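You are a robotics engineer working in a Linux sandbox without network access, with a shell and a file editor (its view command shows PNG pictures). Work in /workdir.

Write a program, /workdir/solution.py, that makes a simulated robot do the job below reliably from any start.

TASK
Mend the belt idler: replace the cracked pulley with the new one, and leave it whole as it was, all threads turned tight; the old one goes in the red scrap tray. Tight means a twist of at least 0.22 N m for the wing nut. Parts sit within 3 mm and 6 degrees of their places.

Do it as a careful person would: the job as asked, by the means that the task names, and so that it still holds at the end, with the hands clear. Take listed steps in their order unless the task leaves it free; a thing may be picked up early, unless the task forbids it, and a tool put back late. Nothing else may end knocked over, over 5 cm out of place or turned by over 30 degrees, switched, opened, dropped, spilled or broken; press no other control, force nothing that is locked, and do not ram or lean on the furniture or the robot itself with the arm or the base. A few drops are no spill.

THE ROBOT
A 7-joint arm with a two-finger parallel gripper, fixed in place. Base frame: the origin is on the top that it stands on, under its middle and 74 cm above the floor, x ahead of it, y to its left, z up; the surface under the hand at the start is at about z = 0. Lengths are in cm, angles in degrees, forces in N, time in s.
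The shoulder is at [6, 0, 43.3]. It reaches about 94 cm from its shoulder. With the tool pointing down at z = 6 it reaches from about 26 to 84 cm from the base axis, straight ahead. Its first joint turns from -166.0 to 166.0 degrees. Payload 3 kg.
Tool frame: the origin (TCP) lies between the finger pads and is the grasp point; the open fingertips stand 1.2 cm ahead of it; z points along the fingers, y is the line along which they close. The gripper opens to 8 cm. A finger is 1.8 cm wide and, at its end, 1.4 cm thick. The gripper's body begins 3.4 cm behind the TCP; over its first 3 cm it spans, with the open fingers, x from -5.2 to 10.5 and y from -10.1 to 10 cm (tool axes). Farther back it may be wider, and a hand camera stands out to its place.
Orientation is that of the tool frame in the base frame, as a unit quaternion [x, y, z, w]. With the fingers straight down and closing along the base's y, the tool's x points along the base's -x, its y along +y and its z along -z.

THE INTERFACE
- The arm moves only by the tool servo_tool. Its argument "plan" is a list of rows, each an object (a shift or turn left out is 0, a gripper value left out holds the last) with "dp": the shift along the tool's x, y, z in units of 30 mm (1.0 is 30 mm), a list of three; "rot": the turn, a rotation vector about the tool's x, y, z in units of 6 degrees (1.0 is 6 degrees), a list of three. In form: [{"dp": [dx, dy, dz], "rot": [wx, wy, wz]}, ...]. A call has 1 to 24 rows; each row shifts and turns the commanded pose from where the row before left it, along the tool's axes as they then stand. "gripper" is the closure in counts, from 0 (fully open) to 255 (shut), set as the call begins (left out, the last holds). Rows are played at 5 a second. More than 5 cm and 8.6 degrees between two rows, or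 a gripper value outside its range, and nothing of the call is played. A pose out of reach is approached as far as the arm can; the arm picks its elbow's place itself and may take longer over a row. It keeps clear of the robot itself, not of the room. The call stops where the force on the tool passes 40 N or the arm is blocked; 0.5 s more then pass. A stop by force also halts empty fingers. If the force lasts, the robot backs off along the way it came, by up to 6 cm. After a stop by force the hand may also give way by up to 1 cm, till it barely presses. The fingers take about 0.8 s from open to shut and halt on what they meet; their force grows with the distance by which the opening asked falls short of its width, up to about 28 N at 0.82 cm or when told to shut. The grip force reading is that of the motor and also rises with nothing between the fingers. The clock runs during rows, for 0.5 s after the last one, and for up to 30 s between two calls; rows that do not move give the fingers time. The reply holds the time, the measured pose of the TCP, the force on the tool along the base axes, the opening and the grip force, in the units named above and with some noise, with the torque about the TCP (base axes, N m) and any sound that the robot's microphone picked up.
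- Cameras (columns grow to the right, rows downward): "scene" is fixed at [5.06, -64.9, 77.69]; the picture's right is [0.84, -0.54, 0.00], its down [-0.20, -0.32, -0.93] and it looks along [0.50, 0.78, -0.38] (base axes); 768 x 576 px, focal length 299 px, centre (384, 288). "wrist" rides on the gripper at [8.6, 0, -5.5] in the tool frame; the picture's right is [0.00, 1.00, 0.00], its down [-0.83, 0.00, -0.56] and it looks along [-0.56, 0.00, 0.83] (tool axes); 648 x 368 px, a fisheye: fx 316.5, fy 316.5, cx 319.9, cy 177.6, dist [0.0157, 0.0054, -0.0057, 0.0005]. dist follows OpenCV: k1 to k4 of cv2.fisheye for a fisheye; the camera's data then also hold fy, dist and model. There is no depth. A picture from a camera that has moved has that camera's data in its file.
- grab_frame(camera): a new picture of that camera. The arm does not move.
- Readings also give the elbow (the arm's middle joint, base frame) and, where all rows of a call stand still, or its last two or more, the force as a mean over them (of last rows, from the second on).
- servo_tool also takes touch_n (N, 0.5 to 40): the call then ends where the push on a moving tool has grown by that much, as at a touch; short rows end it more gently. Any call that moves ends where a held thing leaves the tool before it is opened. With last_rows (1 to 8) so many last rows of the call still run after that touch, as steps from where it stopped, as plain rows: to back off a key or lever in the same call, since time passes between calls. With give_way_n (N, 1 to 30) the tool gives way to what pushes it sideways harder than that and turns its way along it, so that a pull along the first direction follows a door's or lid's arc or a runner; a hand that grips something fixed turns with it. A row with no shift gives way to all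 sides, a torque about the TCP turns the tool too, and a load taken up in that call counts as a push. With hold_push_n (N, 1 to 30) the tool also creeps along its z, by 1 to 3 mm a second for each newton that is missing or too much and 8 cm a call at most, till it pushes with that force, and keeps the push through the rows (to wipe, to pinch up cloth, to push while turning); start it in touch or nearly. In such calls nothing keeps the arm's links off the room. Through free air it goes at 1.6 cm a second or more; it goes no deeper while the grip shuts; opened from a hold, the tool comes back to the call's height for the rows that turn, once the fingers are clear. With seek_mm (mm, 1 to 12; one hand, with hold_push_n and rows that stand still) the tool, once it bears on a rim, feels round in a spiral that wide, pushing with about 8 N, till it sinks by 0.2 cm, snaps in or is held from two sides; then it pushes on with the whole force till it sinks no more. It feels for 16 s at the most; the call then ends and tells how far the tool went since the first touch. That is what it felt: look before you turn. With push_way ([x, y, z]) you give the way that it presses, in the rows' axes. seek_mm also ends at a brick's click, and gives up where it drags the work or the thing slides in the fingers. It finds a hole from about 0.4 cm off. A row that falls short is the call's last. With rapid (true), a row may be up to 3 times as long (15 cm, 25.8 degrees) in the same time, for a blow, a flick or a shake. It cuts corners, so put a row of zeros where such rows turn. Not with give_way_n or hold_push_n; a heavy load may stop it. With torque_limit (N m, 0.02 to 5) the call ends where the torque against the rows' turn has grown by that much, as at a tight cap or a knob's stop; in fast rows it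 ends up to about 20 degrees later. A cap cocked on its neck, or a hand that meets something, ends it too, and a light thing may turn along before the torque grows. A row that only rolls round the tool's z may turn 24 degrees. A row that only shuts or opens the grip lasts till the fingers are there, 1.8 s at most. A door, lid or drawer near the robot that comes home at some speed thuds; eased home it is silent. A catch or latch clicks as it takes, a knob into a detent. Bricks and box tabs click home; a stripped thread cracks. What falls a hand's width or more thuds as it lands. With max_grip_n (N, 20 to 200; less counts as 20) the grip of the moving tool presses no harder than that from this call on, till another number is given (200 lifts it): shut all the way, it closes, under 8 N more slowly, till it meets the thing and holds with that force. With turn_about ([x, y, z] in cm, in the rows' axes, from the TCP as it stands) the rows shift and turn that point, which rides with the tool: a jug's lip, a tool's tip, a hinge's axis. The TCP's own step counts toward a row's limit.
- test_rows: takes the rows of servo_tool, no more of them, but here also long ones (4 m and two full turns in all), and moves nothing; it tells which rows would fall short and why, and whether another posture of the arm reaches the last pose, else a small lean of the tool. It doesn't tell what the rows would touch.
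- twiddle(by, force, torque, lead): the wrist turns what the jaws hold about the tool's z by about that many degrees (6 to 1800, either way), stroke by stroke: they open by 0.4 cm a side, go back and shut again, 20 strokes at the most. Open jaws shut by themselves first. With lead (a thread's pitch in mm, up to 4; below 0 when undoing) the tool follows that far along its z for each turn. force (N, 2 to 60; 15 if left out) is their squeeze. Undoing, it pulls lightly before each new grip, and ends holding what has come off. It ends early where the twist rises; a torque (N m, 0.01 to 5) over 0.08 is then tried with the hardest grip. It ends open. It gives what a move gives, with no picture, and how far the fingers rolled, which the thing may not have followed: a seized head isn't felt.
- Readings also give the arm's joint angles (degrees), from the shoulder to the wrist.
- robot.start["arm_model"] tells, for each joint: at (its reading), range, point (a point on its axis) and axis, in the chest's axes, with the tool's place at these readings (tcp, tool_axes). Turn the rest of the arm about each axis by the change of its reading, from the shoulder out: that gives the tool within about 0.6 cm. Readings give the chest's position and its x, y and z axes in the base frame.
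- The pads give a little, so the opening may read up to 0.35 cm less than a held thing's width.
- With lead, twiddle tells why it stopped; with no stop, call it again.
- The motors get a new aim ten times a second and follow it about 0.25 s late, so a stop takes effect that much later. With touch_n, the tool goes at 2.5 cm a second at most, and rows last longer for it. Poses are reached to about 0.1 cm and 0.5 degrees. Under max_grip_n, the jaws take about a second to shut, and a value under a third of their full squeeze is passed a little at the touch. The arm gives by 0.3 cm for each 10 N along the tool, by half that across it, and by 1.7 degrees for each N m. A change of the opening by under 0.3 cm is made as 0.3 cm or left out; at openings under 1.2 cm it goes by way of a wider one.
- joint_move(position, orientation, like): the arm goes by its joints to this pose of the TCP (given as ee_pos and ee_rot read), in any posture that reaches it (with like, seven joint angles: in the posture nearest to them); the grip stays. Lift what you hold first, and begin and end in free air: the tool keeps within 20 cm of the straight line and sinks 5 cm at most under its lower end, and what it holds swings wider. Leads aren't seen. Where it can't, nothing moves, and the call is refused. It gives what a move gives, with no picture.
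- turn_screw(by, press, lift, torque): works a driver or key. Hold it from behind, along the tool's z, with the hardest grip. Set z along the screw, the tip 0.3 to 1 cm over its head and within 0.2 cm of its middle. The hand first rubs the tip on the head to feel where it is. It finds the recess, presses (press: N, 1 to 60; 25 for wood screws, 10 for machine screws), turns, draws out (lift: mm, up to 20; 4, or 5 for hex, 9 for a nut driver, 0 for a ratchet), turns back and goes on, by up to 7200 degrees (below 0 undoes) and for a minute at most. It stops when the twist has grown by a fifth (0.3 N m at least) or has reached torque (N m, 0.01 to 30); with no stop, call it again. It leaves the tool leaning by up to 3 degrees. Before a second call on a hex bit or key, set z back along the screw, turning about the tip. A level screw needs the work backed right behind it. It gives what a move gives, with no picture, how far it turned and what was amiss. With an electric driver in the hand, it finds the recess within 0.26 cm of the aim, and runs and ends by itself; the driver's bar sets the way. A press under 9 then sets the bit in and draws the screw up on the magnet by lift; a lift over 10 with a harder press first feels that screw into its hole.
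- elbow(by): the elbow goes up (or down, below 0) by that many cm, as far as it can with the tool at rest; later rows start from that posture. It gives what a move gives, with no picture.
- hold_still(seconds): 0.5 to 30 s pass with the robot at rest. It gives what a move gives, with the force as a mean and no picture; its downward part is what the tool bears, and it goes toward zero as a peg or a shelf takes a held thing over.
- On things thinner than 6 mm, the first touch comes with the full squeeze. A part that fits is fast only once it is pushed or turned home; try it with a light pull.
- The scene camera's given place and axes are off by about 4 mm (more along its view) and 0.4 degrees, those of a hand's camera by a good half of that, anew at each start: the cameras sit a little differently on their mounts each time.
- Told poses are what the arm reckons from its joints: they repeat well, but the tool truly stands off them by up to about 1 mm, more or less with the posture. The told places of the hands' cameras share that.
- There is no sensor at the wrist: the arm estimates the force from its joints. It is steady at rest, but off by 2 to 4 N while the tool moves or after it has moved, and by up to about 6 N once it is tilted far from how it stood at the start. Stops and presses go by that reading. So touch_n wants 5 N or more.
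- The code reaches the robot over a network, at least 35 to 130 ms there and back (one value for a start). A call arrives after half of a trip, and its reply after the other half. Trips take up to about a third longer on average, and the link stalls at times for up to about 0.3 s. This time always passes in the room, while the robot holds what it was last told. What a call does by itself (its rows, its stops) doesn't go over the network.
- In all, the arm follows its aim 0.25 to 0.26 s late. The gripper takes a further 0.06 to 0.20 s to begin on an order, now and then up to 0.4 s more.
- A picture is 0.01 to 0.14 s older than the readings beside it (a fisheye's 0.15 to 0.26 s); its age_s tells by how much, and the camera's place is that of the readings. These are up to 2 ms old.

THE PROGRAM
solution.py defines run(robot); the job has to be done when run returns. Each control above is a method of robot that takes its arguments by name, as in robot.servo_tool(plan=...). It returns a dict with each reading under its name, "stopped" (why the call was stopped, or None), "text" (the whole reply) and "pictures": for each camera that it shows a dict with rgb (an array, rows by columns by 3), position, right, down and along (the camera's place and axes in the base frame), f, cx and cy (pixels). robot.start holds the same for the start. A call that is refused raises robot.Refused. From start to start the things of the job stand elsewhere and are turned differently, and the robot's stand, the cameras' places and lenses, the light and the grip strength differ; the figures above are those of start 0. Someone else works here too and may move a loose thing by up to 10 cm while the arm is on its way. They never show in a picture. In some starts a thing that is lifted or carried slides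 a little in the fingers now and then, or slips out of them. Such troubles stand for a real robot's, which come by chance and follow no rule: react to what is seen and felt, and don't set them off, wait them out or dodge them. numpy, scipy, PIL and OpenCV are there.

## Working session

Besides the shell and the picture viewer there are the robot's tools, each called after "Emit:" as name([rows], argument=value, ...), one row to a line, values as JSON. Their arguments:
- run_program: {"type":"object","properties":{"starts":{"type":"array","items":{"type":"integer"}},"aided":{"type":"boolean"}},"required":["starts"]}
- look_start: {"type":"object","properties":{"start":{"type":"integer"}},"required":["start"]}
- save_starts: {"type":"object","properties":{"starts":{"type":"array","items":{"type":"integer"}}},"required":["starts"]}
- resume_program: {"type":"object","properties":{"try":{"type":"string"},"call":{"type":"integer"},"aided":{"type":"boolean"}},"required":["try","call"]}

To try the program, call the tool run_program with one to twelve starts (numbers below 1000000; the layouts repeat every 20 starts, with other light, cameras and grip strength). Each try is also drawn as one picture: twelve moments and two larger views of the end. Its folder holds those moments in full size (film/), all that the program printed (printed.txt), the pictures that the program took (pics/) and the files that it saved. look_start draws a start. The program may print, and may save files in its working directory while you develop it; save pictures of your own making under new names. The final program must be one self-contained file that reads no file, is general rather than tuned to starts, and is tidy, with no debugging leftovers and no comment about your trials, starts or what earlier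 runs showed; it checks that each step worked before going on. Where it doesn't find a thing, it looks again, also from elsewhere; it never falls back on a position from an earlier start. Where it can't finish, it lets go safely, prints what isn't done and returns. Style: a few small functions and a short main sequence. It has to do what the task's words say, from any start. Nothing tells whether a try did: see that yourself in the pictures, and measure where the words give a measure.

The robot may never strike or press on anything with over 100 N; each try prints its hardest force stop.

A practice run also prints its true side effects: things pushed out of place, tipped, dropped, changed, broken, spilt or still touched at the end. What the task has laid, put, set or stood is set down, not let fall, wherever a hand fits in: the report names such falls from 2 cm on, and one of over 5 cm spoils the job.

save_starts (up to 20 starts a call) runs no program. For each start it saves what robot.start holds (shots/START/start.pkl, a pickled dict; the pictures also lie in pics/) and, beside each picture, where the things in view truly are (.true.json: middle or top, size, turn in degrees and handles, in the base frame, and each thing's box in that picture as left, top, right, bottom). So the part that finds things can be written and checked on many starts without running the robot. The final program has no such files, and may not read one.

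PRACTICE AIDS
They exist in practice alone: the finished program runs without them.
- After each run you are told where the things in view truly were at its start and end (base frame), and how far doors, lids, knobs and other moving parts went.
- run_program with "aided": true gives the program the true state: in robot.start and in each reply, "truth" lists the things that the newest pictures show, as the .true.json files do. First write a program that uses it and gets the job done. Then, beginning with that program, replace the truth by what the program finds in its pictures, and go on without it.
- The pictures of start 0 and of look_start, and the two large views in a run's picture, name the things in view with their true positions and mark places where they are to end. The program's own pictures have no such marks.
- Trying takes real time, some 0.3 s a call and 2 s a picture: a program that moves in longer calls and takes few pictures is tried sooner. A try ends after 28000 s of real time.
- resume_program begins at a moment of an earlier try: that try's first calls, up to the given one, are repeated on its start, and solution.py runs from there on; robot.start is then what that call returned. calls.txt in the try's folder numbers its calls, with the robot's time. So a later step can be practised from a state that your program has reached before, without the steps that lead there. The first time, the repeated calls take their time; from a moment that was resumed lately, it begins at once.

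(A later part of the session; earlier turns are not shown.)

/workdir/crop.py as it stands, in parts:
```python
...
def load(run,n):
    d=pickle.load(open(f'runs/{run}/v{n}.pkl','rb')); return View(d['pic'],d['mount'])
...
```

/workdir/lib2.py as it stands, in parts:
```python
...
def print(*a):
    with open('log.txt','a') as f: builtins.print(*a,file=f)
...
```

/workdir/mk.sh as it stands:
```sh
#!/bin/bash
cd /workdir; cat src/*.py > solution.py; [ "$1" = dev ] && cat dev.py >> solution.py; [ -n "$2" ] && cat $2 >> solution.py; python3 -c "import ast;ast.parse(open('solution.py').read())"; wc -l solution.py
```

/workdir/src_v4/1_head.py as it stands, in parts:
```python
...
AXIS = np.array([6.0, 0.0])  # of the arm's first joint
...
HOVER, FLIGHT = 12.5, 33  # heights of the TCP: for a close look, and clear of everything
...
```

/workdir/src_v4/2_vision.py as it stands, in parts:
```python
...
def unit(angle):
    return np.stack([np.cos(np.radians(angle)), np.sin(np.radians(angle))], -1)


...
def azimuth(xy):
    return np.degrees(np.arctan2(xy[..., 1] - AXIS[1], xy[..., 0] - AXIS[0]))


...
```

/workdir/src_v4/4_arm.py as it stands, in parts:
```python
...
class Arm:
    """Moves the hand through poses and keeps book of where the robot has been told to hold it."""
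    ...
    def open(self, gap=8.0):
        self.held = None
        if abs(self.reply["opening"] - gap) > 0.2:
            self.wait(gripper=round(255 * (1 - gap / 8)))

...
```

```bash
cd /workdir && sed -n 130,275p runs/054_start201/log.txt | cut -c1-190; echo ======; sed -n 136,215p runs/054_start205/log.txt | cut -c1-190
```

```text
 = wings(v28,[31.0, 43.14, 0.0]) -> (0.27,144)
 > stand_up(v28,[31.0, 43.14, 0.0]) #295
  = search_fallen(v28,[31.0, 43.14, 0.0],2,0) -> (0.44,[30.68, 43.85, 0.0],240.30,117)
 = stand_up -> False
= find -> ([31.0, 43.14, 0.0],v28)
> pick_up(wing nut,[31.0, 43.14, 0.0],v28) #295
 = wings(v28,[31.0, 43.14, 0.0]) -> (0.27,144)
 = best_pose(wing nut,([31.0, 43.14, 0.0]),5.80,((0,0,0.00))) -> [31.0, 43.14, 1.4, 164.0, 0.0]
 = search(v29,wing nut,[31.0, 43.14, 0.0],1.50,0.00) -> (0.74,[30.98, 43.12, 0.0])
 . servo {'gripper': 255} t 457.3 [31.0, 43.09, 1.46] F [-1.5, 0.3, 2.0] T 0.13 op 1.58 j3 -2.3  []
> put_on_stud() #310
 . servo {'touch_n': 7} t 467.2 [21.56, 51.24, 9.68] F [-1.5, 1.8, 3.3] T 0.07 op 1.58 j3 -28.4  ['stopped in row 10: the force on the tool changed by as much ']
 !! put_on_stud Trouble the wing nut does not go on the stud
> set_down(arr) #316
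 = best_pose(wing nut,arr,2.87,((0,0.00,0.00))) -> [29.11, 42.25, 1.4, 120.0, 0.0]
 !! set_down Trouble the hand did not get there (it fell short)
> set_down(arr) #318
 = best_pose(wing nut,arr,2.87,((0,0.00,0.00))) -> [29.11, 42.25, 1.4, 120.0, 0.0]
 . servo {'touch_n': 7} t 495.8 [29.05, 42.24, 1.91] F [-1.2, 1.3, 1.2] T 0.08 op 1.57 j3 -4.4  ['stopped in row 23: the force on the tool changed by as much ']
> find(wing nut) #324
 = best_pose(wing nut,([29.11, 42.25, 0.0]),5.80,((0,0,0.00))) -> [29.11, 42.25, 1.4, 120.0, 0.0]
 = search(v30,wing nut,[29.11, 42.25, 0.0],14,0) -> (0.81,[29.04, 42.34, 0.0])
 = search(v30,wing nut,[29.11, 42.25, 0.0],14,1.80) -> (0.75,[29.49, 41.55, 1.8])
 = wings(v30,[29.04, 42.34, 0.0]) -> (0.14,102)
 > stand_up(v30,[29.04, 42.34, 0.0]) #331
  = search_fallen(v30,[29.04, 42.34, 0.0],2,0) -> (0.40,[29.42, 41.22, 0.0],34.16,117)
 = stand_up -> False
= find -> ([29.04, 42.34, 0.0],v30)
> pick_up(wing nut,[29.04, 42.34, 0.0],v30) #331
 = wings(v30,[29.04, 42.34, 0.0]) -> (0.14,102)
 = best_pose(wing nut,([29.04, 42.34, 0.0]),5.80,((0,0,0.00))) -> [29.04, 42.34, 1.4, 122.0, 0.0]
 = search(v31,wing nut,[29.04, 42.34, 0.0],1.50,0.00) -> (0.72,[29.03, 42.35, 0.0])
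 . servo {'gripper': 255} t 519.7 [29.05, 42.37, 1.37] F [-0.2, 1.1, 1.6] T 0.02 op 1.58 j3 -4.3  []
> put_on_stud() #343
 . servo {} t 521.2 [29.07, 42.3, 6.1] F [-1.2, 1.6, -1.2] T -0.05 op 0.0 j3 -8.3  ['stopped in row 5: the held thing left the tool; the commande']
 !! put_on_stud Slip the wing nut slipped out of the fingers
> find(wing nut) #344
 = best_pose(wing nut,([29.07, 42.3, 0.0]),5.80,((0,0,0.00))) -> [29.07, 42.3, 1.4, 120.0, 0.0]
 = search(v32,wing nut,[29.07, 42.3, 0.0],14,0) -> (0.63,[22.36, 47.85, 0.0])
 = search(v32,wing nut,[29.07, 42.3, 0.0],14,1.80) -> (0.56,[21.46, 44.33, 1.8])
 = search(v32,wing nut,[22.36, 47.85, 0.0],2.50,1.80) -> (0.53,[23.58, 46.46, 1.8])
 > stand_up(v32,[29.07, 42.3, 0.0]) #351
  = search_fallen(v32,[29.07, 42.3, 0.0],2,0) -> (0.34,[26.84, 46.76, 0.0],121.46,117)
 = stand_up -> False
 = spot_on_stud(v33,wing nut) -> None
 = search(v33,wing nut,[21.61, 51.25],14,0) -> (0.59,[20.74, 45.11, 0.0])
 = search(v33,wing nut,[21.61, 51.25],14,1.80) -> (0.56,[32.8, 42.18, 1.8])
 = search(v33,wing nut,[21.61, 51.25],2.70,5.90) -> (0.26,[22.1, 51.42, 5.9])
 = search(v33,wing nut,[20.74, 45.11, 0.0],2.50,1.80) -> (0.42,[21.12, 45.97, 1.8])
 . elbow {'by': 20} t 538.5 [21.67, 51.22, 13.0] F [-3.7, 0.3, 0.7] T -0.09 op 8.0 j3 -8.7  ['out of reach, approached as far as the arm can: row 1']
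 . joint {} t 543.2 [24.27, 44.96, 33.38] F [-1.6, 2.8, -0.4] T -0.17 op 8.0 j3 -5.8 [80.9, 0.6, -5.8, 133.3, -29.8, 56.1, -57.3] []
 = search_fallen(v34,[29.07, 42.3, 0.0],13,0) -> (0.49,[19.7, 52.35, 0.0],53.00,90)
 = search(v34,wing nut,[28.98, 42.38, 41.83],45,0) -> (0.60,[16.74, 43.25, 0.0])
 = best_pose(wing nut,([16.74, 43.25, 0.0]),5.80,((0,0,0.00))) -> [16.74, 43.25, 1.4, 195.0, 0.0]
 . joint {} t 548.0 [16.74, 43.23, 32.99] F [0.1, 1.7, 2.6] T 0.1 op 8.0 j3 0.7 [75.5, -8.9, 0.7, 145.4, -0.1, 43.4, -118.8] []
 = search(v35,wing nut,[16.74, 43.25, 0.0],3,0) -> (0.41,[16.56, 43.18, 0.0])
 = search(v35,wing nut,[16.74, 43.25, 0.0],3,1.80) -> (0.39,[13.8, 43.29, 1.8])
 > stand_up(v35,[16.74, 43.25, 0.0]) #370
  = search_fallen(v35,[16.74, 43.25, 0.0],2,1.80) -> (0.56,[15.82, 40.89, 1.8],134.35,117)
 = stand_up -> False
 . joint {} t 566.1 [25.6, 41.65, 33.42] F [-2.2, 2.5, -0.1] T -0.13 op 8.0 j3 27.9 [37.9, -13.8, 27.9, 155.2, -25.9, 18.0, -121.9] []
 = search_fallen(v36,[29.07, 42.3, 0.0],13,0) -> (0.52,[19.45, 51.56, 0.0],79.24,117)
 = search(v36,wing nut,[30.16, 44.48, 41.84],45,0) -> (0.60,[14.53, 47.51, 0.0])
 = best_pose(wing nut,([14.53, 47.51, 0.0]),5.80,((0,0,0.00))) -> [14.53, 47.51, 1.4, 210.0, 0.0]
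 . joint {} t 570.7 [14.47, 47.5, 32.98] F [-0.5, 1.4, 0.5] T -0.03 op 8.0 j3 4.4 [75.5, -3.0, 4.4, 138.5, 0.4, 44.2, -130.5] []
 = search(v37,wing nut,[14.53, 47.51, 0.0],3,0) -> (0.39,[14.5, 46.87, 0.0])
 = search(v37,wing nut,[14.53, 47.51, 0.0],3,1.80) -> (0.37,[12.04, 47.46, 1.8])
 > stand_up(v37,[14.53, 47.51, 0.0]) #383
  = search_fallen(v37,[14.53, 47.51, 0.0],2,1.80) -> (0.53,[13.82, 48.81, 1.8],246.02,90)
 = stand_up -> False
 . joint {} t 590.0 [27.99, 47.71, 33.39] F [-1.9, 0.4, 0.8] T 0.14 op 8.0 j3 -19.9 [88.4, 15.6, -19.9, 112.0, -8.6, 74.8, -29.5] []
 = search_fallen(v38,[29.07, 42.3, 0.0],13,0) -> (0.53,[34.78, 41.53, 0.0],38.35,117)
 = search(v38,wing nut,[29.07, 42.46, 41.85],45,0) -> (0.55,[13.73, 40.3, 0.0])
 = best_pose(wing nut,([13.73, 40.3, 0.0]),5.80,((0,0,0.00))) -> [13.73, 40.3, 1.4, 90.0, 15.0]
 . joint {} t 594.4 [13.68, 40.29, 33.02] F [-0.5, 0.8, -0.7] T 0.03 op 8.0 j3 9.2 [70.9, -7.2, 9.2, 140.6, -1.5, 61.4, -9.1] []
 = search(v39,wing nut,[13.73, 40.3, 0.0],3,0) -> (0.38,[14.08, 40.76, 0.0])
 = search(v39,wing nut,[13.73, 40.3, 0.0],3,1.80) -> (0.36,[13.81, 43.29, 1.8])
 > stand_up(v39,[13.73, 40.3, 0.0]) #396
  = search_fallen(v39,[13.73, 40.3, 0.0],2,1.80) -> (0.46,[12.92, 38.07, 1.8],45.99,90)
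 = stand_up -> False
 . joint {} t 613.0 [41.42, 32.88, 33.34] F [-1.5, 1.4, 1.7] T -0.05 op 8.0 j3 1.0 [49.1, 0.2, 1.0, 133.8, -29.7, 55.8, -57.2] []
 = search_fallen(v40,[29.07, 42.3, 0.0],13,0) -> (0.67,[35.42, 42.0, 0.0],18.36,117)
 = best_pose(wing nut,([35.42, 42.0, 0.0]),5.80,((0,0,0.00))) -> [35.42, 42.0, 1.4, 120.0, 0.0]
 . joint {} t 616.4 [35.41, 41.98, 32.97] F [0.5, -1.2, -0.6] T 0.1 op 8.0 j3 4.5 [50.5, 1.9, 4.5, 132.5, -0.4, 45.9, -64.6] []
 = search(v41,wing nut,[35.42, 42.0, 0.0],3,0) -> (0.26,[34.4, 41.99, 0.0])
 = search(v41,wing nut,[35.42, 42.0, 0.0],3,1.80) -> (0.30,[36.09, 41.98, 1.8])
 > stand_up(v41,[35.42, 42.0, 0.0]) #409
  = search_fallen(v41,[35.42, 42.0, 0.0],2,0) -> (0.88,[35.38, 42.06, 0.0],17.80,117)
  = best_pose(wing nut,([35.57, 42.12, 0.15]),5.80,((197.80,-20,-12))) -> [35.57, 42.12, 1.55, 105.0, 0.0]
  . servo {'gripper': 255} t 652.5 [35.55, 42.16, 1.53] F [-0.2, 0.6, 1.4] T 0.15 op 1.31 j3 -0.7  []
  = best_pose(wing nut,arr,5.80,((0,-20,0.00))) -> [29.11, 42.25, 1.4, 120.0, -20.0]
  > set_down(([29.11, 42.25, 0.0]),((27.20,0.00,0.00))) #427
   = best_pose(wing nut,([29.11, 42.25, 0.0]),2.61,((27.20,0.00,0.00))) -> [29.11, 42.25, 1.4, 27.2, 0.0]
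   . servo {'touch_n': 7} t 663.4 [29.19, 42.38, 2.22] F [1.9, -0.6, 3.1] T -0.2 op 1.31 j3 -6.3  ['stopped in row 22: the force on the tool changed by as much ']
 = stand_up -> True
 !! find Trouble the wing nut keeps falling over
> find(wing nut) #433
 = best_pose(wing nut,([29.11, 42.25, 0.0]),5.80,((0,0,0.00))) -> [29.11, 42.25, 1.4, 150.0, 0.0]
 = search(v42,wing nut,[29.11, 42.25, 0.0],14,0) -> (0.60,[22.24, 47.73, 0.0])
 = search(v42,wing nut,[29.11, 42.25, 0.0],14,1.80) -> (0.54,[23.79, 46.69, 1.8])
 = search(v42,wing nut,[22.24, 47.73, 0.0],2.50,1.80) -> (0.52,[23.79, 46.69, 1.8])
 > stand_up(v42,[29.11, 42.25, 0.0]) #440
  = search_fallen(v42,[29.11, 42.25, 0.0],2,0) -> (0.89,[29.03, 41.84, 0.0],302.07,90)
  = best_pose(wing nut,([29.13, 41.67, 0.15]),5.80,((482.07,-20,-12))) -> [29.13, 41.67, 1.55, 122.07, -20.0]
  . servo {'gripper': 255} t 692.2 [29.11, 41.64, 1.57] F [-3.0, 0.4, 1.0] T 0.07 op 4.1 j3 27.3  []
  > set_down(arr,((0,45,0.00))) #453
   = best_pose(wing nut,arr,5.40,((0,45,0.00))) -> [26.61, 39.25, 1.4, -30.0, 45.0]
   . servo {} t 699.5 [26.53, 39.25, 6.1] F [-2.4, 3.6, -0.4] T 0.21 op 0.99 j3 -19.2  ['stopped in row 24: the held thing left the tool; the command']
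   !! set_down Slip the wing nut slipped out of the fingers
  !! stand_up Slip the wing nut slipped out of the fingers
 !! find Slip the wing nut slipped out of the fingers
> find(wing nut) #456
 = best_pose(wing nut,([26.53, 39.25, 0.0]),5.80,((0,0,0.00))) -> [26.53, 39.25, 1.4, 105.0, 0.0]
 = search(v43,wing nut,[26.53, 39.25, 0.0],14,0) -> (0.77,[27.02, 38.59, 0.0])
 = search(v43,wing nut,[26.53, 39.25, 0.0],14,1.80) -> (0.72,[27.21, 37.78, 1.8])
 = wings(v43,[27.02, 38.59, 0.0]) -> (0.30,105)
 > stand_up(v43,[27.02, 38.59, 0.0]) #463
  = search_fallen(v43,[27.02, 38.59, 0.0],2,0) -> (0.40,[25.87, 38.61, 0.0],27.65,117)
 = stand_up -> False
= find -> ([27.02, 38.59, 0.0],v43)
> pick_up(wing nut,[27.02, 38.59, 0.0],v43) #463
 = wings(v43,[27.02, 38.59, 0.0]) -> (0.30,105)
 = best_pose(wing nut,([27.02, 38.59, 0.0]),5.80,((0,0,0.00))) -> [27.02, 38.59, 1.4, 85.0, 0.0]
 = search(v44,wing nut,[27.02, 38.59, 0.0],1.50,0.00) -> (0.77,[26.98, 38.61, 0.0])
 . servo {'gripper': 255} t 730.7 [26.95, 38.59, 1.34] F [0.1, 1.3, 0.2] T -0.03 op 1.58 j3 -0.1  []
> put_on_stud() #482
 . servo {'touch_n': 7} t 740.8 [21.56, 51.26, 10.23] F [-1.4, 1.5, -0.3] T 0.11 op 1.57 j3 -22.4  ['stopped in row 8: the force on the tool changed by as much a']
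 . servo {'hold_push_n': 10, 'seek_mm': 5} t 745.6 [21.57, 51.25, 10.21] F [-2.4, 3.3, -0.7] T 0.07 op 1.57 j3 -21.5  ['the tool went since the first touch: [0.0, -0.01, -0.02]', 'stopped in
> find(wing nut) #492
 = spot_on_stud(v45,wing nut) -> [21.61, 51.25, 7.92]
= find -> ([21.61, 51.25, 7.92],v45)
= wings(v45,[21.61, 51.25, 7.92]) -> (0.40,69)
> screw_on([21.61, 51.25, 7.92],69) #498
 . servo {'gripper': 255} t 766.5 [21.6, 51.25, 9.3] F [-2.1, 1.2, 1.2] T 0.2 op 1.6 j3 6.7  []
 . servo {'gripper': 255} t 775.5 [21.65, 51.27, 9.25] F [-2.0, 2.2, -0.2] T 0.14 op 1.58 j3 4.3  []
 . servo {'gripper': 255} t 784.5 [21.61, 51.26, 9.22] F [-1.3, 1.6, 1.6] T 0.1 op 1.58 j3 3.8  []
 . servo {'gripper': 255} t 793.2 [21.66, 51.3, 9.17] F [-1.8, 2.7, 0.1] T -0.03 op 1.58 j3 3.9  []
 . servo {'gripper': 255} t 802.5 [21.63, 51.28, 9.07] F [-2.2, 1.1, -1.8] T -0.16 op 1.58 j3 3.5  []
 . servo {'gripper': 255} t 812.2 [21.64, 51.29, 9.01] F [-2.8, 2.7, -0.1] T 0.05 op 1.58 j3 3.6  []
 . servo {'gripper': 255} t 821.1 [21.65, 51.25, 8.95] F [-1.3, 2.4, 2.8] T 0.03 op 1.58 j3 2.7  []
 . servo {'gripper': 255} t 829.9 [21.63, 51.27, 8.89] F [-3.7, 4.4, 2.1] T 0.13 op 1.58 j3 2.7  []
 . servo {'gripper': 255} t 838.5 [21.62, 51.27, 8.85] F [-1.7, 2.8, 0.7] T -0.06 op 1.58 j3 2.5  []
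 . servo {'gripper': 255} t 848.1 [21.64, 51.25, 8.83] F [-1.4, 0.7, 0.1] T 0.0 op 1.58 j3 2.3  []
 > draw_tight() #550
  . servo {} t 853.8 [21.57, 51.22, 8.76] F [-3.3, 0.7, -0.6] T -0.08 op 1.58 j3 -27.9  []
 = draw_tight -> False
======
> pick_up(wing nut,[63.94, 20.53, 0.0],v29) #278
 = wings(v29,[63.94, 20.53, 0.0]) -> (0.18,144)
 = best_pose(wing nut,([63.94, 20.53, 0.0]),5.80,((0,0,0.00))) -> [63.94, 20.53, 1.4, 164.0, 0.0]
 = search(v30,wing nut,[63.94, 20.53, 0.0],1.50,0.00) -> (0.67,[63.9, 20.53, 0.0])
 . servo {'gripper': 255} t 460.9 [63.97, 20.45, 1.42] F [1.8, 1.0, 2.8] T 0.23 op 1.59 j3 4.1  []
> put_on_stud() #296
 . servo {} t 462.6 [63.9, 20.45, 6.12] F [-0.3, 1.1, -1.9] T 0.16 op 0.0 j3 3.9  ['stopped in row 5: the held thing left the tool; the commande']
 !! put_on_stud Slip the wing nut slipped out of the fingers
> find(wing nut) #297
 = best_pose(wing nut,([63.9, 20.45, 0.0]),5.80,((0,0,0.00))) -> [63.9, 20.45, 1.4, 165.0, 0.0]
 = search(v31,wing nut,[63.9, 20.45, 0.0],14,0) -> (0.44,[49.75, 17.44, 0.0])
 = search(v31,wing nut,[63.9, 20.45, 0.0],14,1.80) -> (0.38,[51.18, 17.54, 1.8])
 > stand_up(v31,[63.9, 20.45, 0.0]) #304
  = search_fallen(v31,[63.9, 20.45, 0.0],2,0) -> (0.30,[59.75, 21.06, 0.0],162.75,117)
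 = stand_up -> False
 = spot_on_stud(v32,wing nut) -> None
 = search(v32,wing nut,[51.5, 20.96],14,0) -> (0.57,[46.48, 17.25, 0.0])
 = search(v32,wing nut,[51.5, 20.96],14,1.80) -> (0.57,[64.4, 25.37, 1.8])
 = search(v32,wing nut,[51.5, 20.96],2.70,5.90) -> (0.25,[52.29, 21.32, 5.9])
 = search(v32,wing nut,[46.48, 17.25, 0.0],2.50,1.80) -> (0.45,[48.47, 17.63, 1.8])
 . elbow {'by': 20} t 482.2 [51.49, 20.93, 12.97] F [-0.1, 0.7, 0.9] T 0.14 op 7.95 j3 -18.2  ['out of reach, approached as far as the arm can: row 1']
 . joint {} t 487.0 [56.94, 23.79, 33.35] F [-0.1, 3.3, -1.0] T 0.18 op 7.95 j3 -4.7 [36.0, 12.2, -4.7, 118.1, -27.9, 58.5, -61.4] []
 = search_fallen(v33,[63.9, 20.45, 0.0],13,0) -> (0.86,[67.43, 26.48, 0.0],51.38,117)
 = best_pose(wing nut,([67.43, 26.48, 0.0]),5.80,((0,0,0.00))) -> [67.43, 26.48, 1.4, 45.0, 0.0]
 . joint {} t 490.8 [67.45, 26.49, 32.99] F [-3.9, 0.8, 0.6] T 0.15 op 7.95 j3 0.2 [23.2, 26.6, 0.2, 96.6, -0.2, 56.9, -21.5] []
 = search(v34,wing nut,[67.43, 26.48, 0.0],3,0) -> (0.74,[66.86, 25.99, 0.0])
 = search(v34,wing nut,[67.43, 26.48, 0.0],3,1.80) -> (0.75,[66.3, 25.42, 1.8])
 = search(v34,wing nut,[66.3, 25.42, 1.8],2.50,0) -> (0.76,[66.86, 25.99, 0.0])
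 = wings(v34,[66.86, 25.99, 0.0]) -> (0.22,156)
 > stand_up(v34,[66.86, 25.99, 0.0]) #323
  = search_fallen(v34,[66.86, 25.99, 0.0],2,0) -> (0.77,[67.28, 26.55, 0.0],53.96,117)
  = best_pose(wing nut,([67.4, 26.71, 0.15]),5.80,((233.96,-20,-12))) -> [67.4, 26.71, 1.55, 30.0, 0.0]
  . servo {'gripper': 255} t 523.2 [67.39, 26.78, 1.56] F [0.1, 1.8, -0.1] T 0.12 op 1.56 j3 -1.2  []
  = best_pose(wing nut,arr,5.80,((0,-20,0.00))) -> [53.5, 8.46, 1.4, 60.0, -20.0]
  > set_down(([53.5, 8.46, 0.0]),((-143.96,0.00,0.00))) #341
   !! best_pose Trouble the place of the wing nut is out of reach
   !! set_down Trouble the place of the wing nut is out of reach
  !! stand_up Trouble the place of the wing nut is out of reach
 !! find Trouble the place of the wing nut is out of reach
> set_down(arr) #341
 = best_pose(wing nut,arr,2.86,((0,0.00,0.00))) -> [49.0, 32.96, 1.4, -60.0, 0.0]
 . servo {'touch_n': 7} t 535.4 [49.06, 33.07, 1.5] F [0.0, 0.9, 0.3] T 0.13 op 1.56 j3 -10.9  ['stopped in row 24: the force on the tool changed by as much ']
> find(wing nut) #347
 = best_pose(wing nut,([49.0, 32.96, 0.0]),5.80,((0,0,0.00))) -> [49.0, 32.96, 1.4, -60.0, 0.0]
 = search(v35,wing nut,[49.0, 32.96, 0.0],14,0) -> (0.59,[42.15, 20.92, 0.0])
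 = search(v35,wing nut,[49.0, 32.96, 0.0],14,1.80) -> (0.54,[42.46, 23.04, 1.8])
 = search(v35,wing nut,[42.15, 20.92, 0.0],2.50,1.80) -> (0.53,[42.46, 23.04, 1.8])
 > stand_up(v35,[49.0, 32.96, 0.0]) #354
  = search_fallen(v35,[49.0, 32.96, 0.0],2,0) -> (0.67,[48.08, 34.86, 0.0],12.53,90)
  = best_pose(wing nut,([48.27, 34.91, 0.15]),5.80,((192.53,-20,-12))) -> [48.27, 34.91, 1.55, 192.53, -20.0]
  . elbow {'by': 20} t 555.9 [48.27, 34.86, 7.12] F [0.4, 1.1, -1.7] T 0.01 op 8.01 j3 18.6  ['out of reach, approached as far as the arm can: row 1']
  . servo {'gripper': 255} t 566.6 [48.27, 34.91, 1.61] F [0.7, 1.4, 0.5] T 0.09 op 4.08 j3 17.1  []
  > set_down(arr,((0,45,0.00))) #365
   = best_pose(wing nut,arr,5.38,((0,45,0.00))) -> [64.0, 17.46, 1.4, 30.0, 45.0]
   . servo {'touch_n': 7} t 581.4 [64.04, 17.49, 1.79] F [-1.3, 2.2, -0.4] T 0.44 op 4.08 j3 -25.0  ['stopped in row 24: the force on the tool changed by as much ']
 = stand_up -> True
 !! find Trouble the wing nut keeps falling over
> find(wing nut) #372
 = best_pose(wing nut,([64.0, 17.46, 0.0]),5.80,((0,0,0.00))) -> [64.0, 17.46, 1.4, 150.0, 0.0]
 = search(v36,wing nut,[64.0, 17.46, 0.0],14,0) -> (0.74,[63.98, 17.44, 0.0])
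 = search(v36,wing nut,[64.0, 17.46, 0.0],14,1.80) -> (0.68,[64.77, 16.97, 1.8])
 = wings(v36,[63.98, 17.44, 0.0]) -> (0.26,102)
 > stand_up(v36,[63.98, 17.44, 0.0]) #379
  = search_fallen(v36,[63.98, 17.44, 0.0],2,0) -> (0.49,[65.0, 17.65, 0.0],195.45,90)
 = stand_up -> False
= find -> ([63.98, 17.44, 0.0],v36)
> pick_up(wing nut,[63.98, 17.44, 0.0],v36) #379
 = wings(v36,[63.98, 17.44, 0.0]) -> (0.26,102)
 = best_pose(wing nut,([63.98, 17.44, 0.0]),5.80,((0,0,0.00))) -> [63.98, 17.44, 1.4, 122.0, 0.0]
 = search(v37,wing nut,[63.98, 17.44, 0.0],1.50,0.00) -> (0.77,[64.0, 17.45, 0.0])
 . servo {'gripper': 255} t 612.2 [63.98, 17.45, 1.41] F [0.6, 2.2, 2.9] T 0.07 op 1.59 j3 -1.6  []
> put_on_stud() #394
 . servo {'touch_n': 7} t 622.8 [51.5, 20.97, 9.58] F [-1.0, 1.6, -0.4] T 0.16 op 1.59 j3 -21.5  ['stopped in row 12: the force on the tool changed by as much ']
 . servo {'hold_push_n': 10, 'seek_mm': 5} t 627.7 [51.49, 20.97, 9.58] F [-0.4, 2.5, -0.6] T 0.17 op 1.59 j3 -20.9  ['the tool went since the first touch: [-0.01, 0.0, 0.0]', 'stopped in ro
> find(wing nut) #401
 = spot_on_stud(v38,wing nut) -> [51.5, 20.96, 7.92]
= find -> ([51.5, 20.96, 7.92],v38)
= wings(v38,[51.5, 20.96, 7.92]) -> (0.37,156)
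> screw_on([51.5, 20.96, 7.92],156) #407
 . servo {'gripper': 255} t 650.0 [51.51, 20.96, 9.31] F [1.2, 2.4, 0.2] T 0.22 op 1.59 j3 -1.2  []
```

```bash
cd /workdir && cat runs/055_start214/calls.txt | cut -c1-200
```

```text
1 4.8 s joint_move
2 5.9 s hold_still
3 6.0 s grab_frame
4 8.7 s joint_move
5 9.8 s hold_still
6 9.9 s grab_frame
7 13.4 s joint_move
8 14.5 s hold_still
9 14.5 s grab_frame
10 17.6 s joint_move
11 18.7 s hold_still
12 18.9 s grab_frame
13 22.0 s joint_move
14 23.0 s hold_still
15 23.1 s grab_frame
16 26.4 s joint_move
17 27.4 s hold_still
18 27.5 s grab_frame
19 30.2 s joint_move
20 31.3 s hold_still
21 31.4 s grab_frame
22 32.6 s servo_tool
```

Emit:
save_starts(starts=[214])

```text
shots/214: start.pkl, pics/000_scene.true.json, pics/000_wrist.true.json
```

View /workdir/runs/055_start214/film.png

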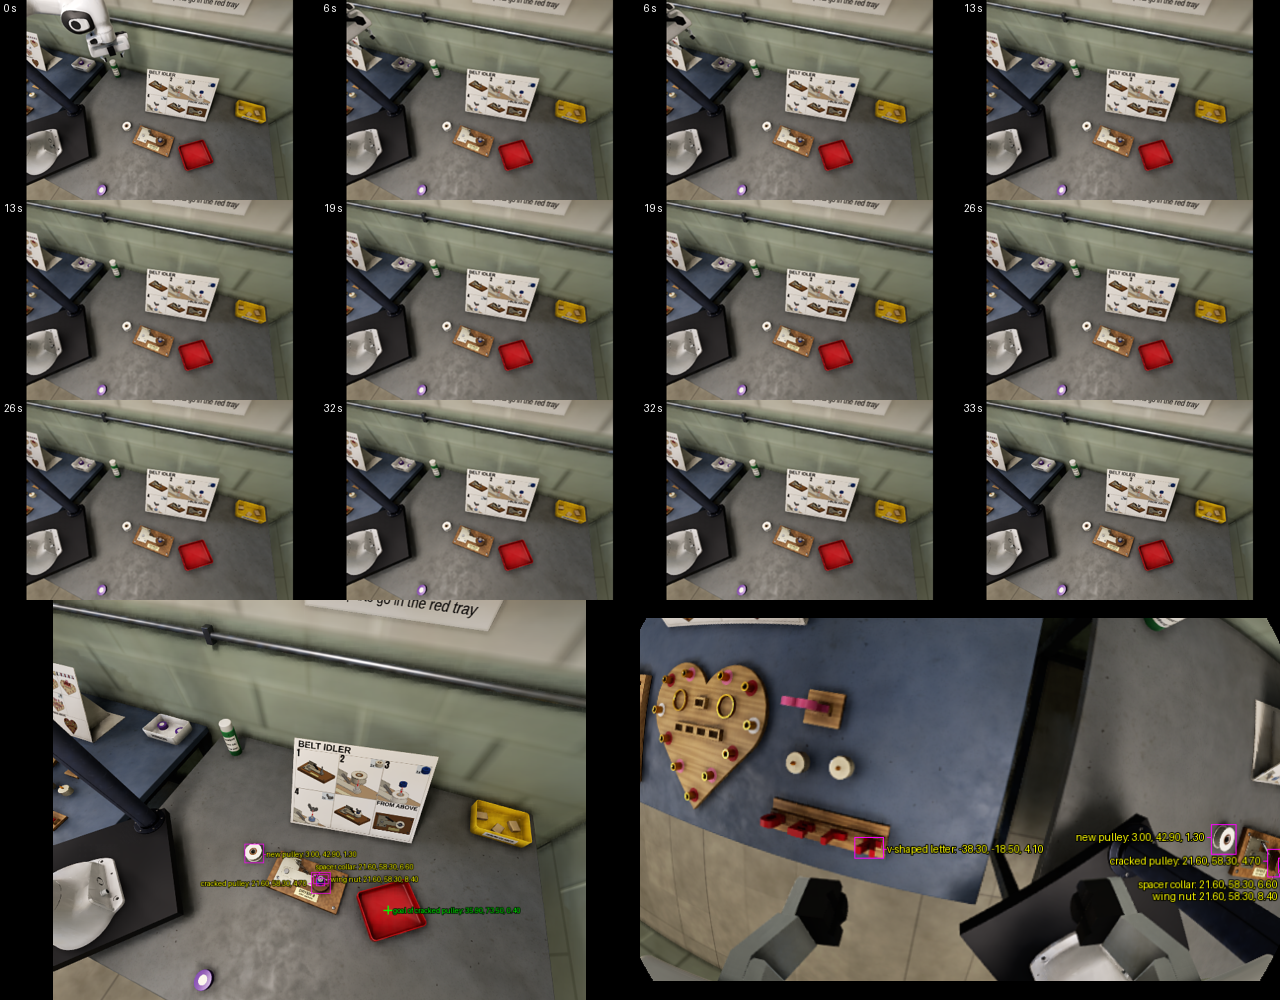

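```bash
cd /workdir && python3 - <<'E'
import pickle,glob,re
import numpy as np
for f in sorted(glob.glob('shots/*/start.pkl'),key=lambda s:int(s.split('/')[1])):
    d=pickle.load(open(f,'rb')); p=np.array(d['ee_pos']); print(f,d['ee_pos'],'r %.0f az %.0f'%(np.hypot(p[0]-6,p[1]),np.degrees(np.arctan2(p[1],p[0]-6))),d['joint angles'])
E
cat probe.py | head -30; for d in runs/05[45]*; do echo $d $(grep -m1 "measure_stud(" $d/log.txt); done
```

```text
shots/0/start.pkl [48.64, 27.86, 29.1] r 51 az 33 [31.6, 5.4, 1.6, 134.8, -0.3, 39.8, 33.3]
shots/1/start.pkl [27.15, 48.61, 31.95] r 53 az 66 [64.7, 5.4, 1.8, 129.6, -0.2, 45.0, 66.6]
shots/2/start.pkl [40.16, 15.17, 33.33] r 37 az 24 [22.7, -22.0, 1.3, 157.6, 0.7, 44.3, 23.4]
shots/3/start.pkl [48.28, 28.28, 27.73] r 51 az 34 [33.6, 6.9, 0.2, 135.2, -0.1, 37.8, 33.9]
shots/4/start.pkl [44.04, 5.0, 32.71] r 38 az 7 [4.9, -19.4, 2.8, 156.3, 1.4, 43.0, 6.5]
shots/5/start.pkl [49.47, -8.74, 30.31] r 44 az -11 [25.4, -7.5, -37.3, 146.7, -7.1, 39.4, -6.2]
shots/7/start.pkl [49.39, 14.28, 32.18] r 46 az 18 [15.6, -6.1, 2.6, 143.6, 0.4, 42.5, 17.9]
shots/8/start.pkl [46.42, 31.24, 34.03] r 51 az 38 [37.2, 0.6, 0.5, 132.3, 0.0, 47.1, 37.7]
shots/9/start.pkl [14.81, 42.54, 30.95] r 43 az 78 [75.2, -8.2, 3.1, 148.2, 0.7, 40.0, 77.8]
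shots/10/start.pkl [48.73, -2.27, 32.44] r 43 az -3 [-0.1, -11.2, -3.0, 148.7, -0.8, 42.4, -2.3]
shots/11/start.pkl [16.99, 42.9, 34.58] r 44 az 76 [74.0, -11.0, 1.7, 144.8, 0.4, 46.2, 75.3]
shots/12/start.pkl [48.12, 2.78, 37.51] r 42 az 4 [2.1, -17.6, 1.7, 146.5, 0.6, 51.0, 3.4]
shots/13/start.pkl [32.27, 36.69, 37.75] r 45 az 54 [53.2, -12.6, 1.2, 141.1, 0.3, 51.5, 54.1]
shots/14/start.pkl [5.03, 46.97, 32.84] r 47 az 91 [61.3, -5.4, 29.9, 140.8, 4.0, 44.0, 88.2]
shots/15/start.pkl [44.63, -19.1, 32.29] r 43 az -26 [22.2, -15.7, -49.4, 147.8, -17.2, 43.9, -13.6]
shots/16/start.pkl [23.06, -38.71, 34.66] r 42 az -66 [-66.2, -14.5, 0.0, 148.3, 0.0, 46.3, -66.2]
shots/17/start.pkl [51.28, 17.07, 32.55] r 48 az 21 [19.2, -2.2, 1.4, 138.2, 0.1, 44.0, 20.6]
shots/18/start.pkl [55.92, 0.52, 34.26] r 50 az 1 [29.3, -1.7, -28.7, 134.4, -1.1, 47.1, 1.3]
shots/19/start.pkl [29.69, 41.46, 34.18] r 48 az 60 [57.3, -4.9, 3.0, 138.7, 0.3, 46.2, 59.9]
shots/214/start.pkl [-23.94, 50.6, 33.91] r 59 az 121 [10.4, -51.8, 96.1, 112.3, 55.4, 71.8, 86.0]

def run(robot):
    arm=Arm(robot)
    def show(t,s):
        r=arm.reply; print(t,(s or '')[:70],arm.pose.round(1),r['ee_pos'],r['contact_force'],r['torque'][2],r['opening'],[(x['centre'],x['yaw']) for x in robot.grab_frame(camera='wrist')['truth'] if x['name']=='wing nut'])
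    s=arm.move(z=10.15,step=.1,touch_n=7); show('pull',s)
    if not s: return
    arm.move(z=9.35)
    show('back',arm.roll(arm.pose[3]+20,0,5,torque_limit=.8))
    show('fwd',arm.roll(arm.pose[3]-60,-.02,10,torque_limit=.45))
    show('back',arm.roll(arm.pose[3]+170,.06,10,torque_limit=.8))
    show('pull',arm.move(z=10.15,step=.1,touch_n=7))
runs/054_start200 > measure_stud([56.35, 20.98]) #24
runs/054_start201 > measure_stud([21.88, 51.21]) #18
runs/054_start202 > measure_stud([50.91, -14.96]) #24
runs/054_start203 > measure_stud([21.91, 51.34]) #20
runs/054_start204 > measure_stud([51.74, 25.27]) #24
runs/054_start205 > measure_stud([51.44, 20.68]) #24
runs/054_start206 > measure_stud([35.91, 44.14]) #18
runs/054_start207 > measure_stud([48.94, 11.63]) #24
runs/054_start208 > measure_stud([56.3, 25.84]) #18
runs/054_start209 > measure_stud([28.36, 33.16]) #21
runs/055_start210 > measure_stud([51.6, 20.64]) #18
runs/055_start211 > measure_stud([35.53, 37.45]) #21
runs/055_start212 > measure_stud([56.3, 16.01]) #24
runs/055_start213 > measure_stud([56.89, 26.26]) #21
runs/055_start214
runs/055_start215 > measure_stud([56.33, 20.84]) #21
runs/055_start216 > measure_stud([54.66, -18.33]) #21
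runs/055_start217 > measure_stud([36.08, 43.99]) #18
runs/055_start218 > measure_stud([56.53, 25.74]) #18
runs/055_start219 > measure_stud([26.56, 43.26]) #23
```

Emit:
save_starts(starts=[301,303,314,321,323,334,341,343,354,361,363,374,381,383,394,319,339,359,379,399])

```text
shots/301: start.pkl, pics/000_scene.true.json, pics/000_wrist.true.json
shots/303: start.pkl, pics/000_scene.true.json, pics/000_wrist.true.json
shots/314: start.pkl, pics/000_scene.true.json, pics/000_wrist.true.json
shots/321: start.pkl, pics/000_scene.true.json, pics/000_wrist.true.json
shots/323: start.pkl, pics/000_scene.true.json, pics/000_wrist.true.json
shots/334: start.pkl, pics/000_scene.true.json, pics/000_wrist.true.json
shots/341: start.pkl, pics/000_scene.true.json, pics/000_wrist.true.json
shots/343: start.pkl, pics/000_scene.true.json, pics/000_wrist.true.json
shots/354: start.pkl, pics/000_scene.true.json, pics/000_wrist.true.json
shots/361: start.pkl, pics/000_scene.true.json, pics/000_wrist.true.json
shots/363: start.pkl, pics/000_scene.true.json, pics/000_wrist.true.json
shots/374: start.pkl, pics/000_scene.true.json, pics/000_wrist.true.json
shots/381: start.pkl, pics/000_scene.true.json, pics/000_wrist.true.json
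shots/383: start.pkl, pics/000_scene.true.json, pics/000_wrist.true.json
shots/394: start.pkl, pics/000_scene.true.json, pics/000_wrist.true.json
shots/319: start.pkl, pics/000_scene.true.json, pics/000_wrist.true.json
shots/339: start.pkl, pics/000_scene.true.json, pics/000_wrist.true.json
shots/359: start.pkl, pics/000_scene.true.json, pics/000_wrist.true.json
shots/379: start.pkl, pics/000_scene.true.json, pics/000_wrist.true.json
shots/399: start.pkl, pics/000_scene.true.json, pics/000_wrist.true.json
```

Emit:
save_starts(starts=[401,403,414,421,423,434,441,443,454,461,463,474,302,316,322,336,342,356,362,376])

```text
shots/401: start.pkl, pics/000_scene.true.json, pics/000_wrist.true.json
shots/403: start.pkl, pics/000_scene.true.json, pics/000_wrist.true.json
shots/414: start.pkl, pics/000_scene.true.json, pics/000_wrist.true.json
shots/421: start.pkl, pics/000_scene.true.json, pics/000_wrist.true.json
shots/423: start.pkl, pics/000_scene.true.json, pics/000_wrist.true.json
shots/434: start.pkl, pics/000_scene.true.json, pics/000_wrist.true.json
shots/441: start.pkl, pics/000_scene.true.json, pics/000_wrist.true.json
shots/443: start.pkl, pics/000_scene.true.json, pics/000_wrist.true.json
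shots/454: start.pkl, pics/000_scene.true.json, pics/000_wrist.true.json
shots/461: start.pkl, pics/000_scene.true.json, pics/000_wrist.true.json
shots/463: start.pkl, pics/000_scene.true.json, pics/000_wrist.true.json
shots/474: start.pkl, pics/000_scene.true.json, pics/000_wrist.true.json
shots/302: start.pkl, pics/000_scene.true.json, pics/000_wrist.true.json
shots/316: start.pkl, pics/000_scene.true.json, pics/000_wrist.true.json
shots/322: start.pkl, pics/000_scene.true.json, pics/000_wrist.true.json
shots/336: start.pkl, pics/000_scene.true.json, pics/000_wrist.true.json
shots/342: start.pkl, pics/000_scene.true.json, pics/000_wrist.true.json
shots/356: start.pkl, pics/000_scene.true.json, pics/000_wrist.true.json
shots/362: start.pkl, pics/000_scene.true.json, pics/000_wrist.true.json
shots/376: start.pkl, pics/000_scene.true.json, pics/000_wrist.true.json
```

```bash
cd /workdir && python3 - <<'E'
import pickle,glob,re
import numpy as np
for f in sorted(glob.glob('shots/*/start.pkl'),key=lambda s:int(s.split('/')[1])):
    n=int(f.split('/')[1])
    if n<200: continue
    d=pickle.load(open(f,'rb')); p=np.array(d['ee_pos']); print(n,n%20,'z %.0f r %.0f az %.0f'%(p[2],np.hypot(p[0]-6,p[1]),np.degrees(np.arctan2(p[1],p[0]-6))),np.round(d['joint angles']).astype(int).tolist(),np.round(d['elbow']).astype(int).tolist(),np.round(d['ee_rot'],1).tolist())
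E
grep -h -m1 "joint {}" runs/0[1245]*/log.txt | head -0; for d in runs/0*_start*; do [ -f $d/calls.txt ] && head -1 $d/calls.txt | cut -d' ' -f4; done | sort | uniq -c
```

```text
214 14 z 34 r 59 az 121 [10, -52, 96, 112, 55, 72, 86] [-20, 3, 62] [0.0, 1.0, 0.0, 0.0]
301 1 z 32 r 45 az 70 [68, -7, 2, 146, 0, 42, 70] [7, 4, 76] [0.0, 1.0, 0.0, 0.0]
302 2 z 38 r 50 az -60 [-60, -5, -1, 132, 0, 52, -60] [9, -5, 76] [-0.0, 1.0, 0.0, 0.0]
303 3 z 38 r 40 az 100 [61, -28, 38, 150, 21, 55, 83] [-3, -6, 74] [-0.0, 1.0, 0.0, 0.0]
314 14 z 33 r 44 az 61 [58, -10, 4, 147, 1, 43, 61] [7, 3, 76] [0.0, 1.0, 0.0, 0.0]
316 16 z 28 r 40 az -29 [-28, -9, 0, 155, 0, 34, -28] [9, -2, 76] [-0.0, 1.0, 0.0, 0.0]
319 19 z 31 r 48 az 36 [36, -2, 1, 139, 0, 42, 36] [12, 4, 75] [0.0, 1.0, 0.0, 0.0]
321 1 z 27 r 39 az 65 [62, -10, 2, 157, 1, 33, 64] [7, 2, 76] [0.0, 1.0, 0.0, 0.0]
322 2 z 28 r 42 az -19 [-18, -7, -1, 153, 0, 34, -19] [10, -2, 76] [-0.0, 1.0, 0.0, 0.0]
323 3 z 31 r 39 az 86 [72, -17, 15, 157, 7, 39, 81] [4, -1, 76] [0.0, 1.0, 0.0, 0.0]
334 14 z 29 r 51 az 31 [28, 5, 2, 135, 0, 39, 31] [16, 6, 74] [0.0, 1.0, 0.0, 0.0]
336 16 z 28 r 39 az -26 [-26, -12, 0, 158, 0, 35, -26] [7, -1, 76] [-0.0, 1.0, 0.0, 0.0]
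339 19 z 38 r 49 az 102 [48, -10, 52, 134, 10, 52, 94] [1, 4, 75] [0.0, 1.0, 0.0, 0.0]
341 1 z 28 r 44 az 51 [49, -3, 2, 147, 0, 36, 51] [10, 5, 75] [0.0, 1.0, 0.0, 0.0]
342 2 z 33 r 47 az -54 [-53, -4, -1, 140, 0, 44, -54] [10, -5, 75] [0.0, 1.0, 0.0, 0.0]
343 3 z 34 r 43 az 69 [67, -14, 2, 148, 0, 45, 68] [6, 1, 76] [-0.0, 1.0, 0.0, 0.0]
354 14 z 30 r 51 az 38 [37, 4, 1, 134, 0, 42, 38] [14, 6, 74] [0.0, 1.0, 0.0, 0.0]
356 16 z 28 r 49 az -10 [-50, 6, 39, 138, -6, 38, -6] [16, -4, 74] [-0.0, 1.0, 0.0, 0.0]
359 19 z 31 r 52 az 54 [53, 4, 0, 133, 0, 43, 53] [12, 9, 74] [-0.0, 1.0, 0.0, 0.0]
361 1 z 37 r 49 az 69 [65, -6, 4, 135, 0, 52, 69] [8, 5, 76] [-0.0, 1.0, -0.0, -0.0]
362 2 z 29 r 43 az -10 [24, -8, -35, 150, -8, 37, -5] [10, -3, 76] [0.0, 1.0, 0.0, 0.0]
363 3 z 29 r 52 az 106 [125, 7, -19, 132, 4, 41, 104] [2, 11, 74] [0.0, 1.0, -0.0, 0.0]
374 14 z 37 r 39 az 95 [70, -26, 26, 152, 14, 52, 85] [0, -5, 75] [0.0, 1.0, 0.0, 0.0]
376 16 z 27 r 48 az -65 [-64, 4, -1, 141, 0, 36, -65] [10, -9, 74] [0.0, 1.0, 0.0, 0.0]
379 19 z 31 r 38 az 62 [60, -18, 2, 158, 1, 40, 61] [5, -2, 76] [0.0, 1.0, 0.0, 0.0]
381 1 z 29 r 53 az 107 [127, 10, -20, 130, 5, 42, 104] [0, 12, 73] [0.0, 1.0, 0.0, 0.0]
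383 3 z 34 r 47 az 52 [48, -6, 3, 140, 0, 46, 51] [9, 4, 76] [-0.0, 1.0, 0.0, 0.0]
394 14 z 34 r 48 az 120 [30, 57, 98, 133, -60, 74, -198] [24, 20, 61] [0.0, 1.0, 0.0, 0.0]
399 19 z 36 r 38 az 53 [50, -24, 3, 155, 2, 48, 52] [2, -4, 76] [0.0, 1.0, 0.0, 0.0]
401 1 z 28 r 47 az 91 [89, 1, 1, 143, 0, 36, 91] [6, 9, 75] [0.0, 1.0, 0.0, 0.0]
403 3 z 34 r 40 az 82 [77, -19, 5, 153, 2, 46, 80] [5, -2, 76] [0.0, 1.0, 0.0, 0.0]
414 14 z 32 r 43 az 29 [27, -10, 2, 148, 1, 41, 29] [8, 2, 76] [0.0, 1.0, 0.0, 0.0]
421 1 z 36 r 45 az 72 [70, -12, 2, 143, 0, 48, 72] [6, 2, 76] [0.0, 1.0, 0.0, 0.0]
423 3 z 32 r 49 az 20 [19, -1, 1, 138, 0, 43, 20] [13, 3, 75] [0.0, 1.0, 0.0, 0.0]
434 14 z 36 r 51 az 61 [60, -1, 1, 131, 0, 50, 61] [10, 7, 75] [0.0, 1.0, 0.0, 0.0]
441 1 z 34 r 50 az 88 [87, 0, 1, 134, 0, 46, 88] [6, 8, 75] [0.0, 1.0, 0.0, 0.0]
443 3 z 30 r 51 az 33 [33, 4, 0, 135, 0, 41, 33] [15, 6, 74] [0.0, 1.0, 0.0, 0.0]
454 14 z 31 r 47 az 114 [78, -4, 36, 142, 3, 41, 112] [2, 6, 75] [0.0, 1.0, 0.0, 0.0]
461 1 z 36 r 48 az 82 [77, -7, 4, 138, 1, 49, 81] [6, 4, 76] [0.0, 1.0, 0.0, 0.0]
463 3 z 31 r 49 az 60 [60, 0, 0, 138, 0, 42, 60] [10, 7, 75] [0.0, 1.0, 0.0, 0.0]
474 14 z 28 r 36 az 115 [48, -48, 75, 158, 60, 57, 73] [-15, -11, 66] [0.0, 1.0, -0.0, -0.0]
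     68 joint_move
     94 servo_tool
      3 test_rows
```

```bash
cd /workdir && cat > probe.py <<'E'

def run(robot):
    arm=Arm(robot)
    def show(t):
        r=arm.reply; print(t,np.round(r['ee_pos']).astype(int).tolist(),np.round(r['joint angles']).astype(int).tolist())
    def attempt(t,f,*a,**k):
        try: f(*a,**k); show(t)
        except Trouble as e: show(t+' !! '+str(e)[:90])
    b=azimuth(arm.pose)
    attempt('up',arm.move,z=max(arm.pose[2],FLIGHT))
    attempt('swing',arm.move,AXIS+48*unit(70),yaw=arm.pose[3]+70-b+arm.reply['joint angles'][6]+45)
    attempt('straight',arm.straighten,20)
    for az in (70,95,110,70):
        for turn in (90,150,40): attempt(f'look {az} {turn}',look_down,arm,AXIS+48*unit(az),turn)
E
bash mk.sh x probe.py
```

```text
1153 solution.py
```

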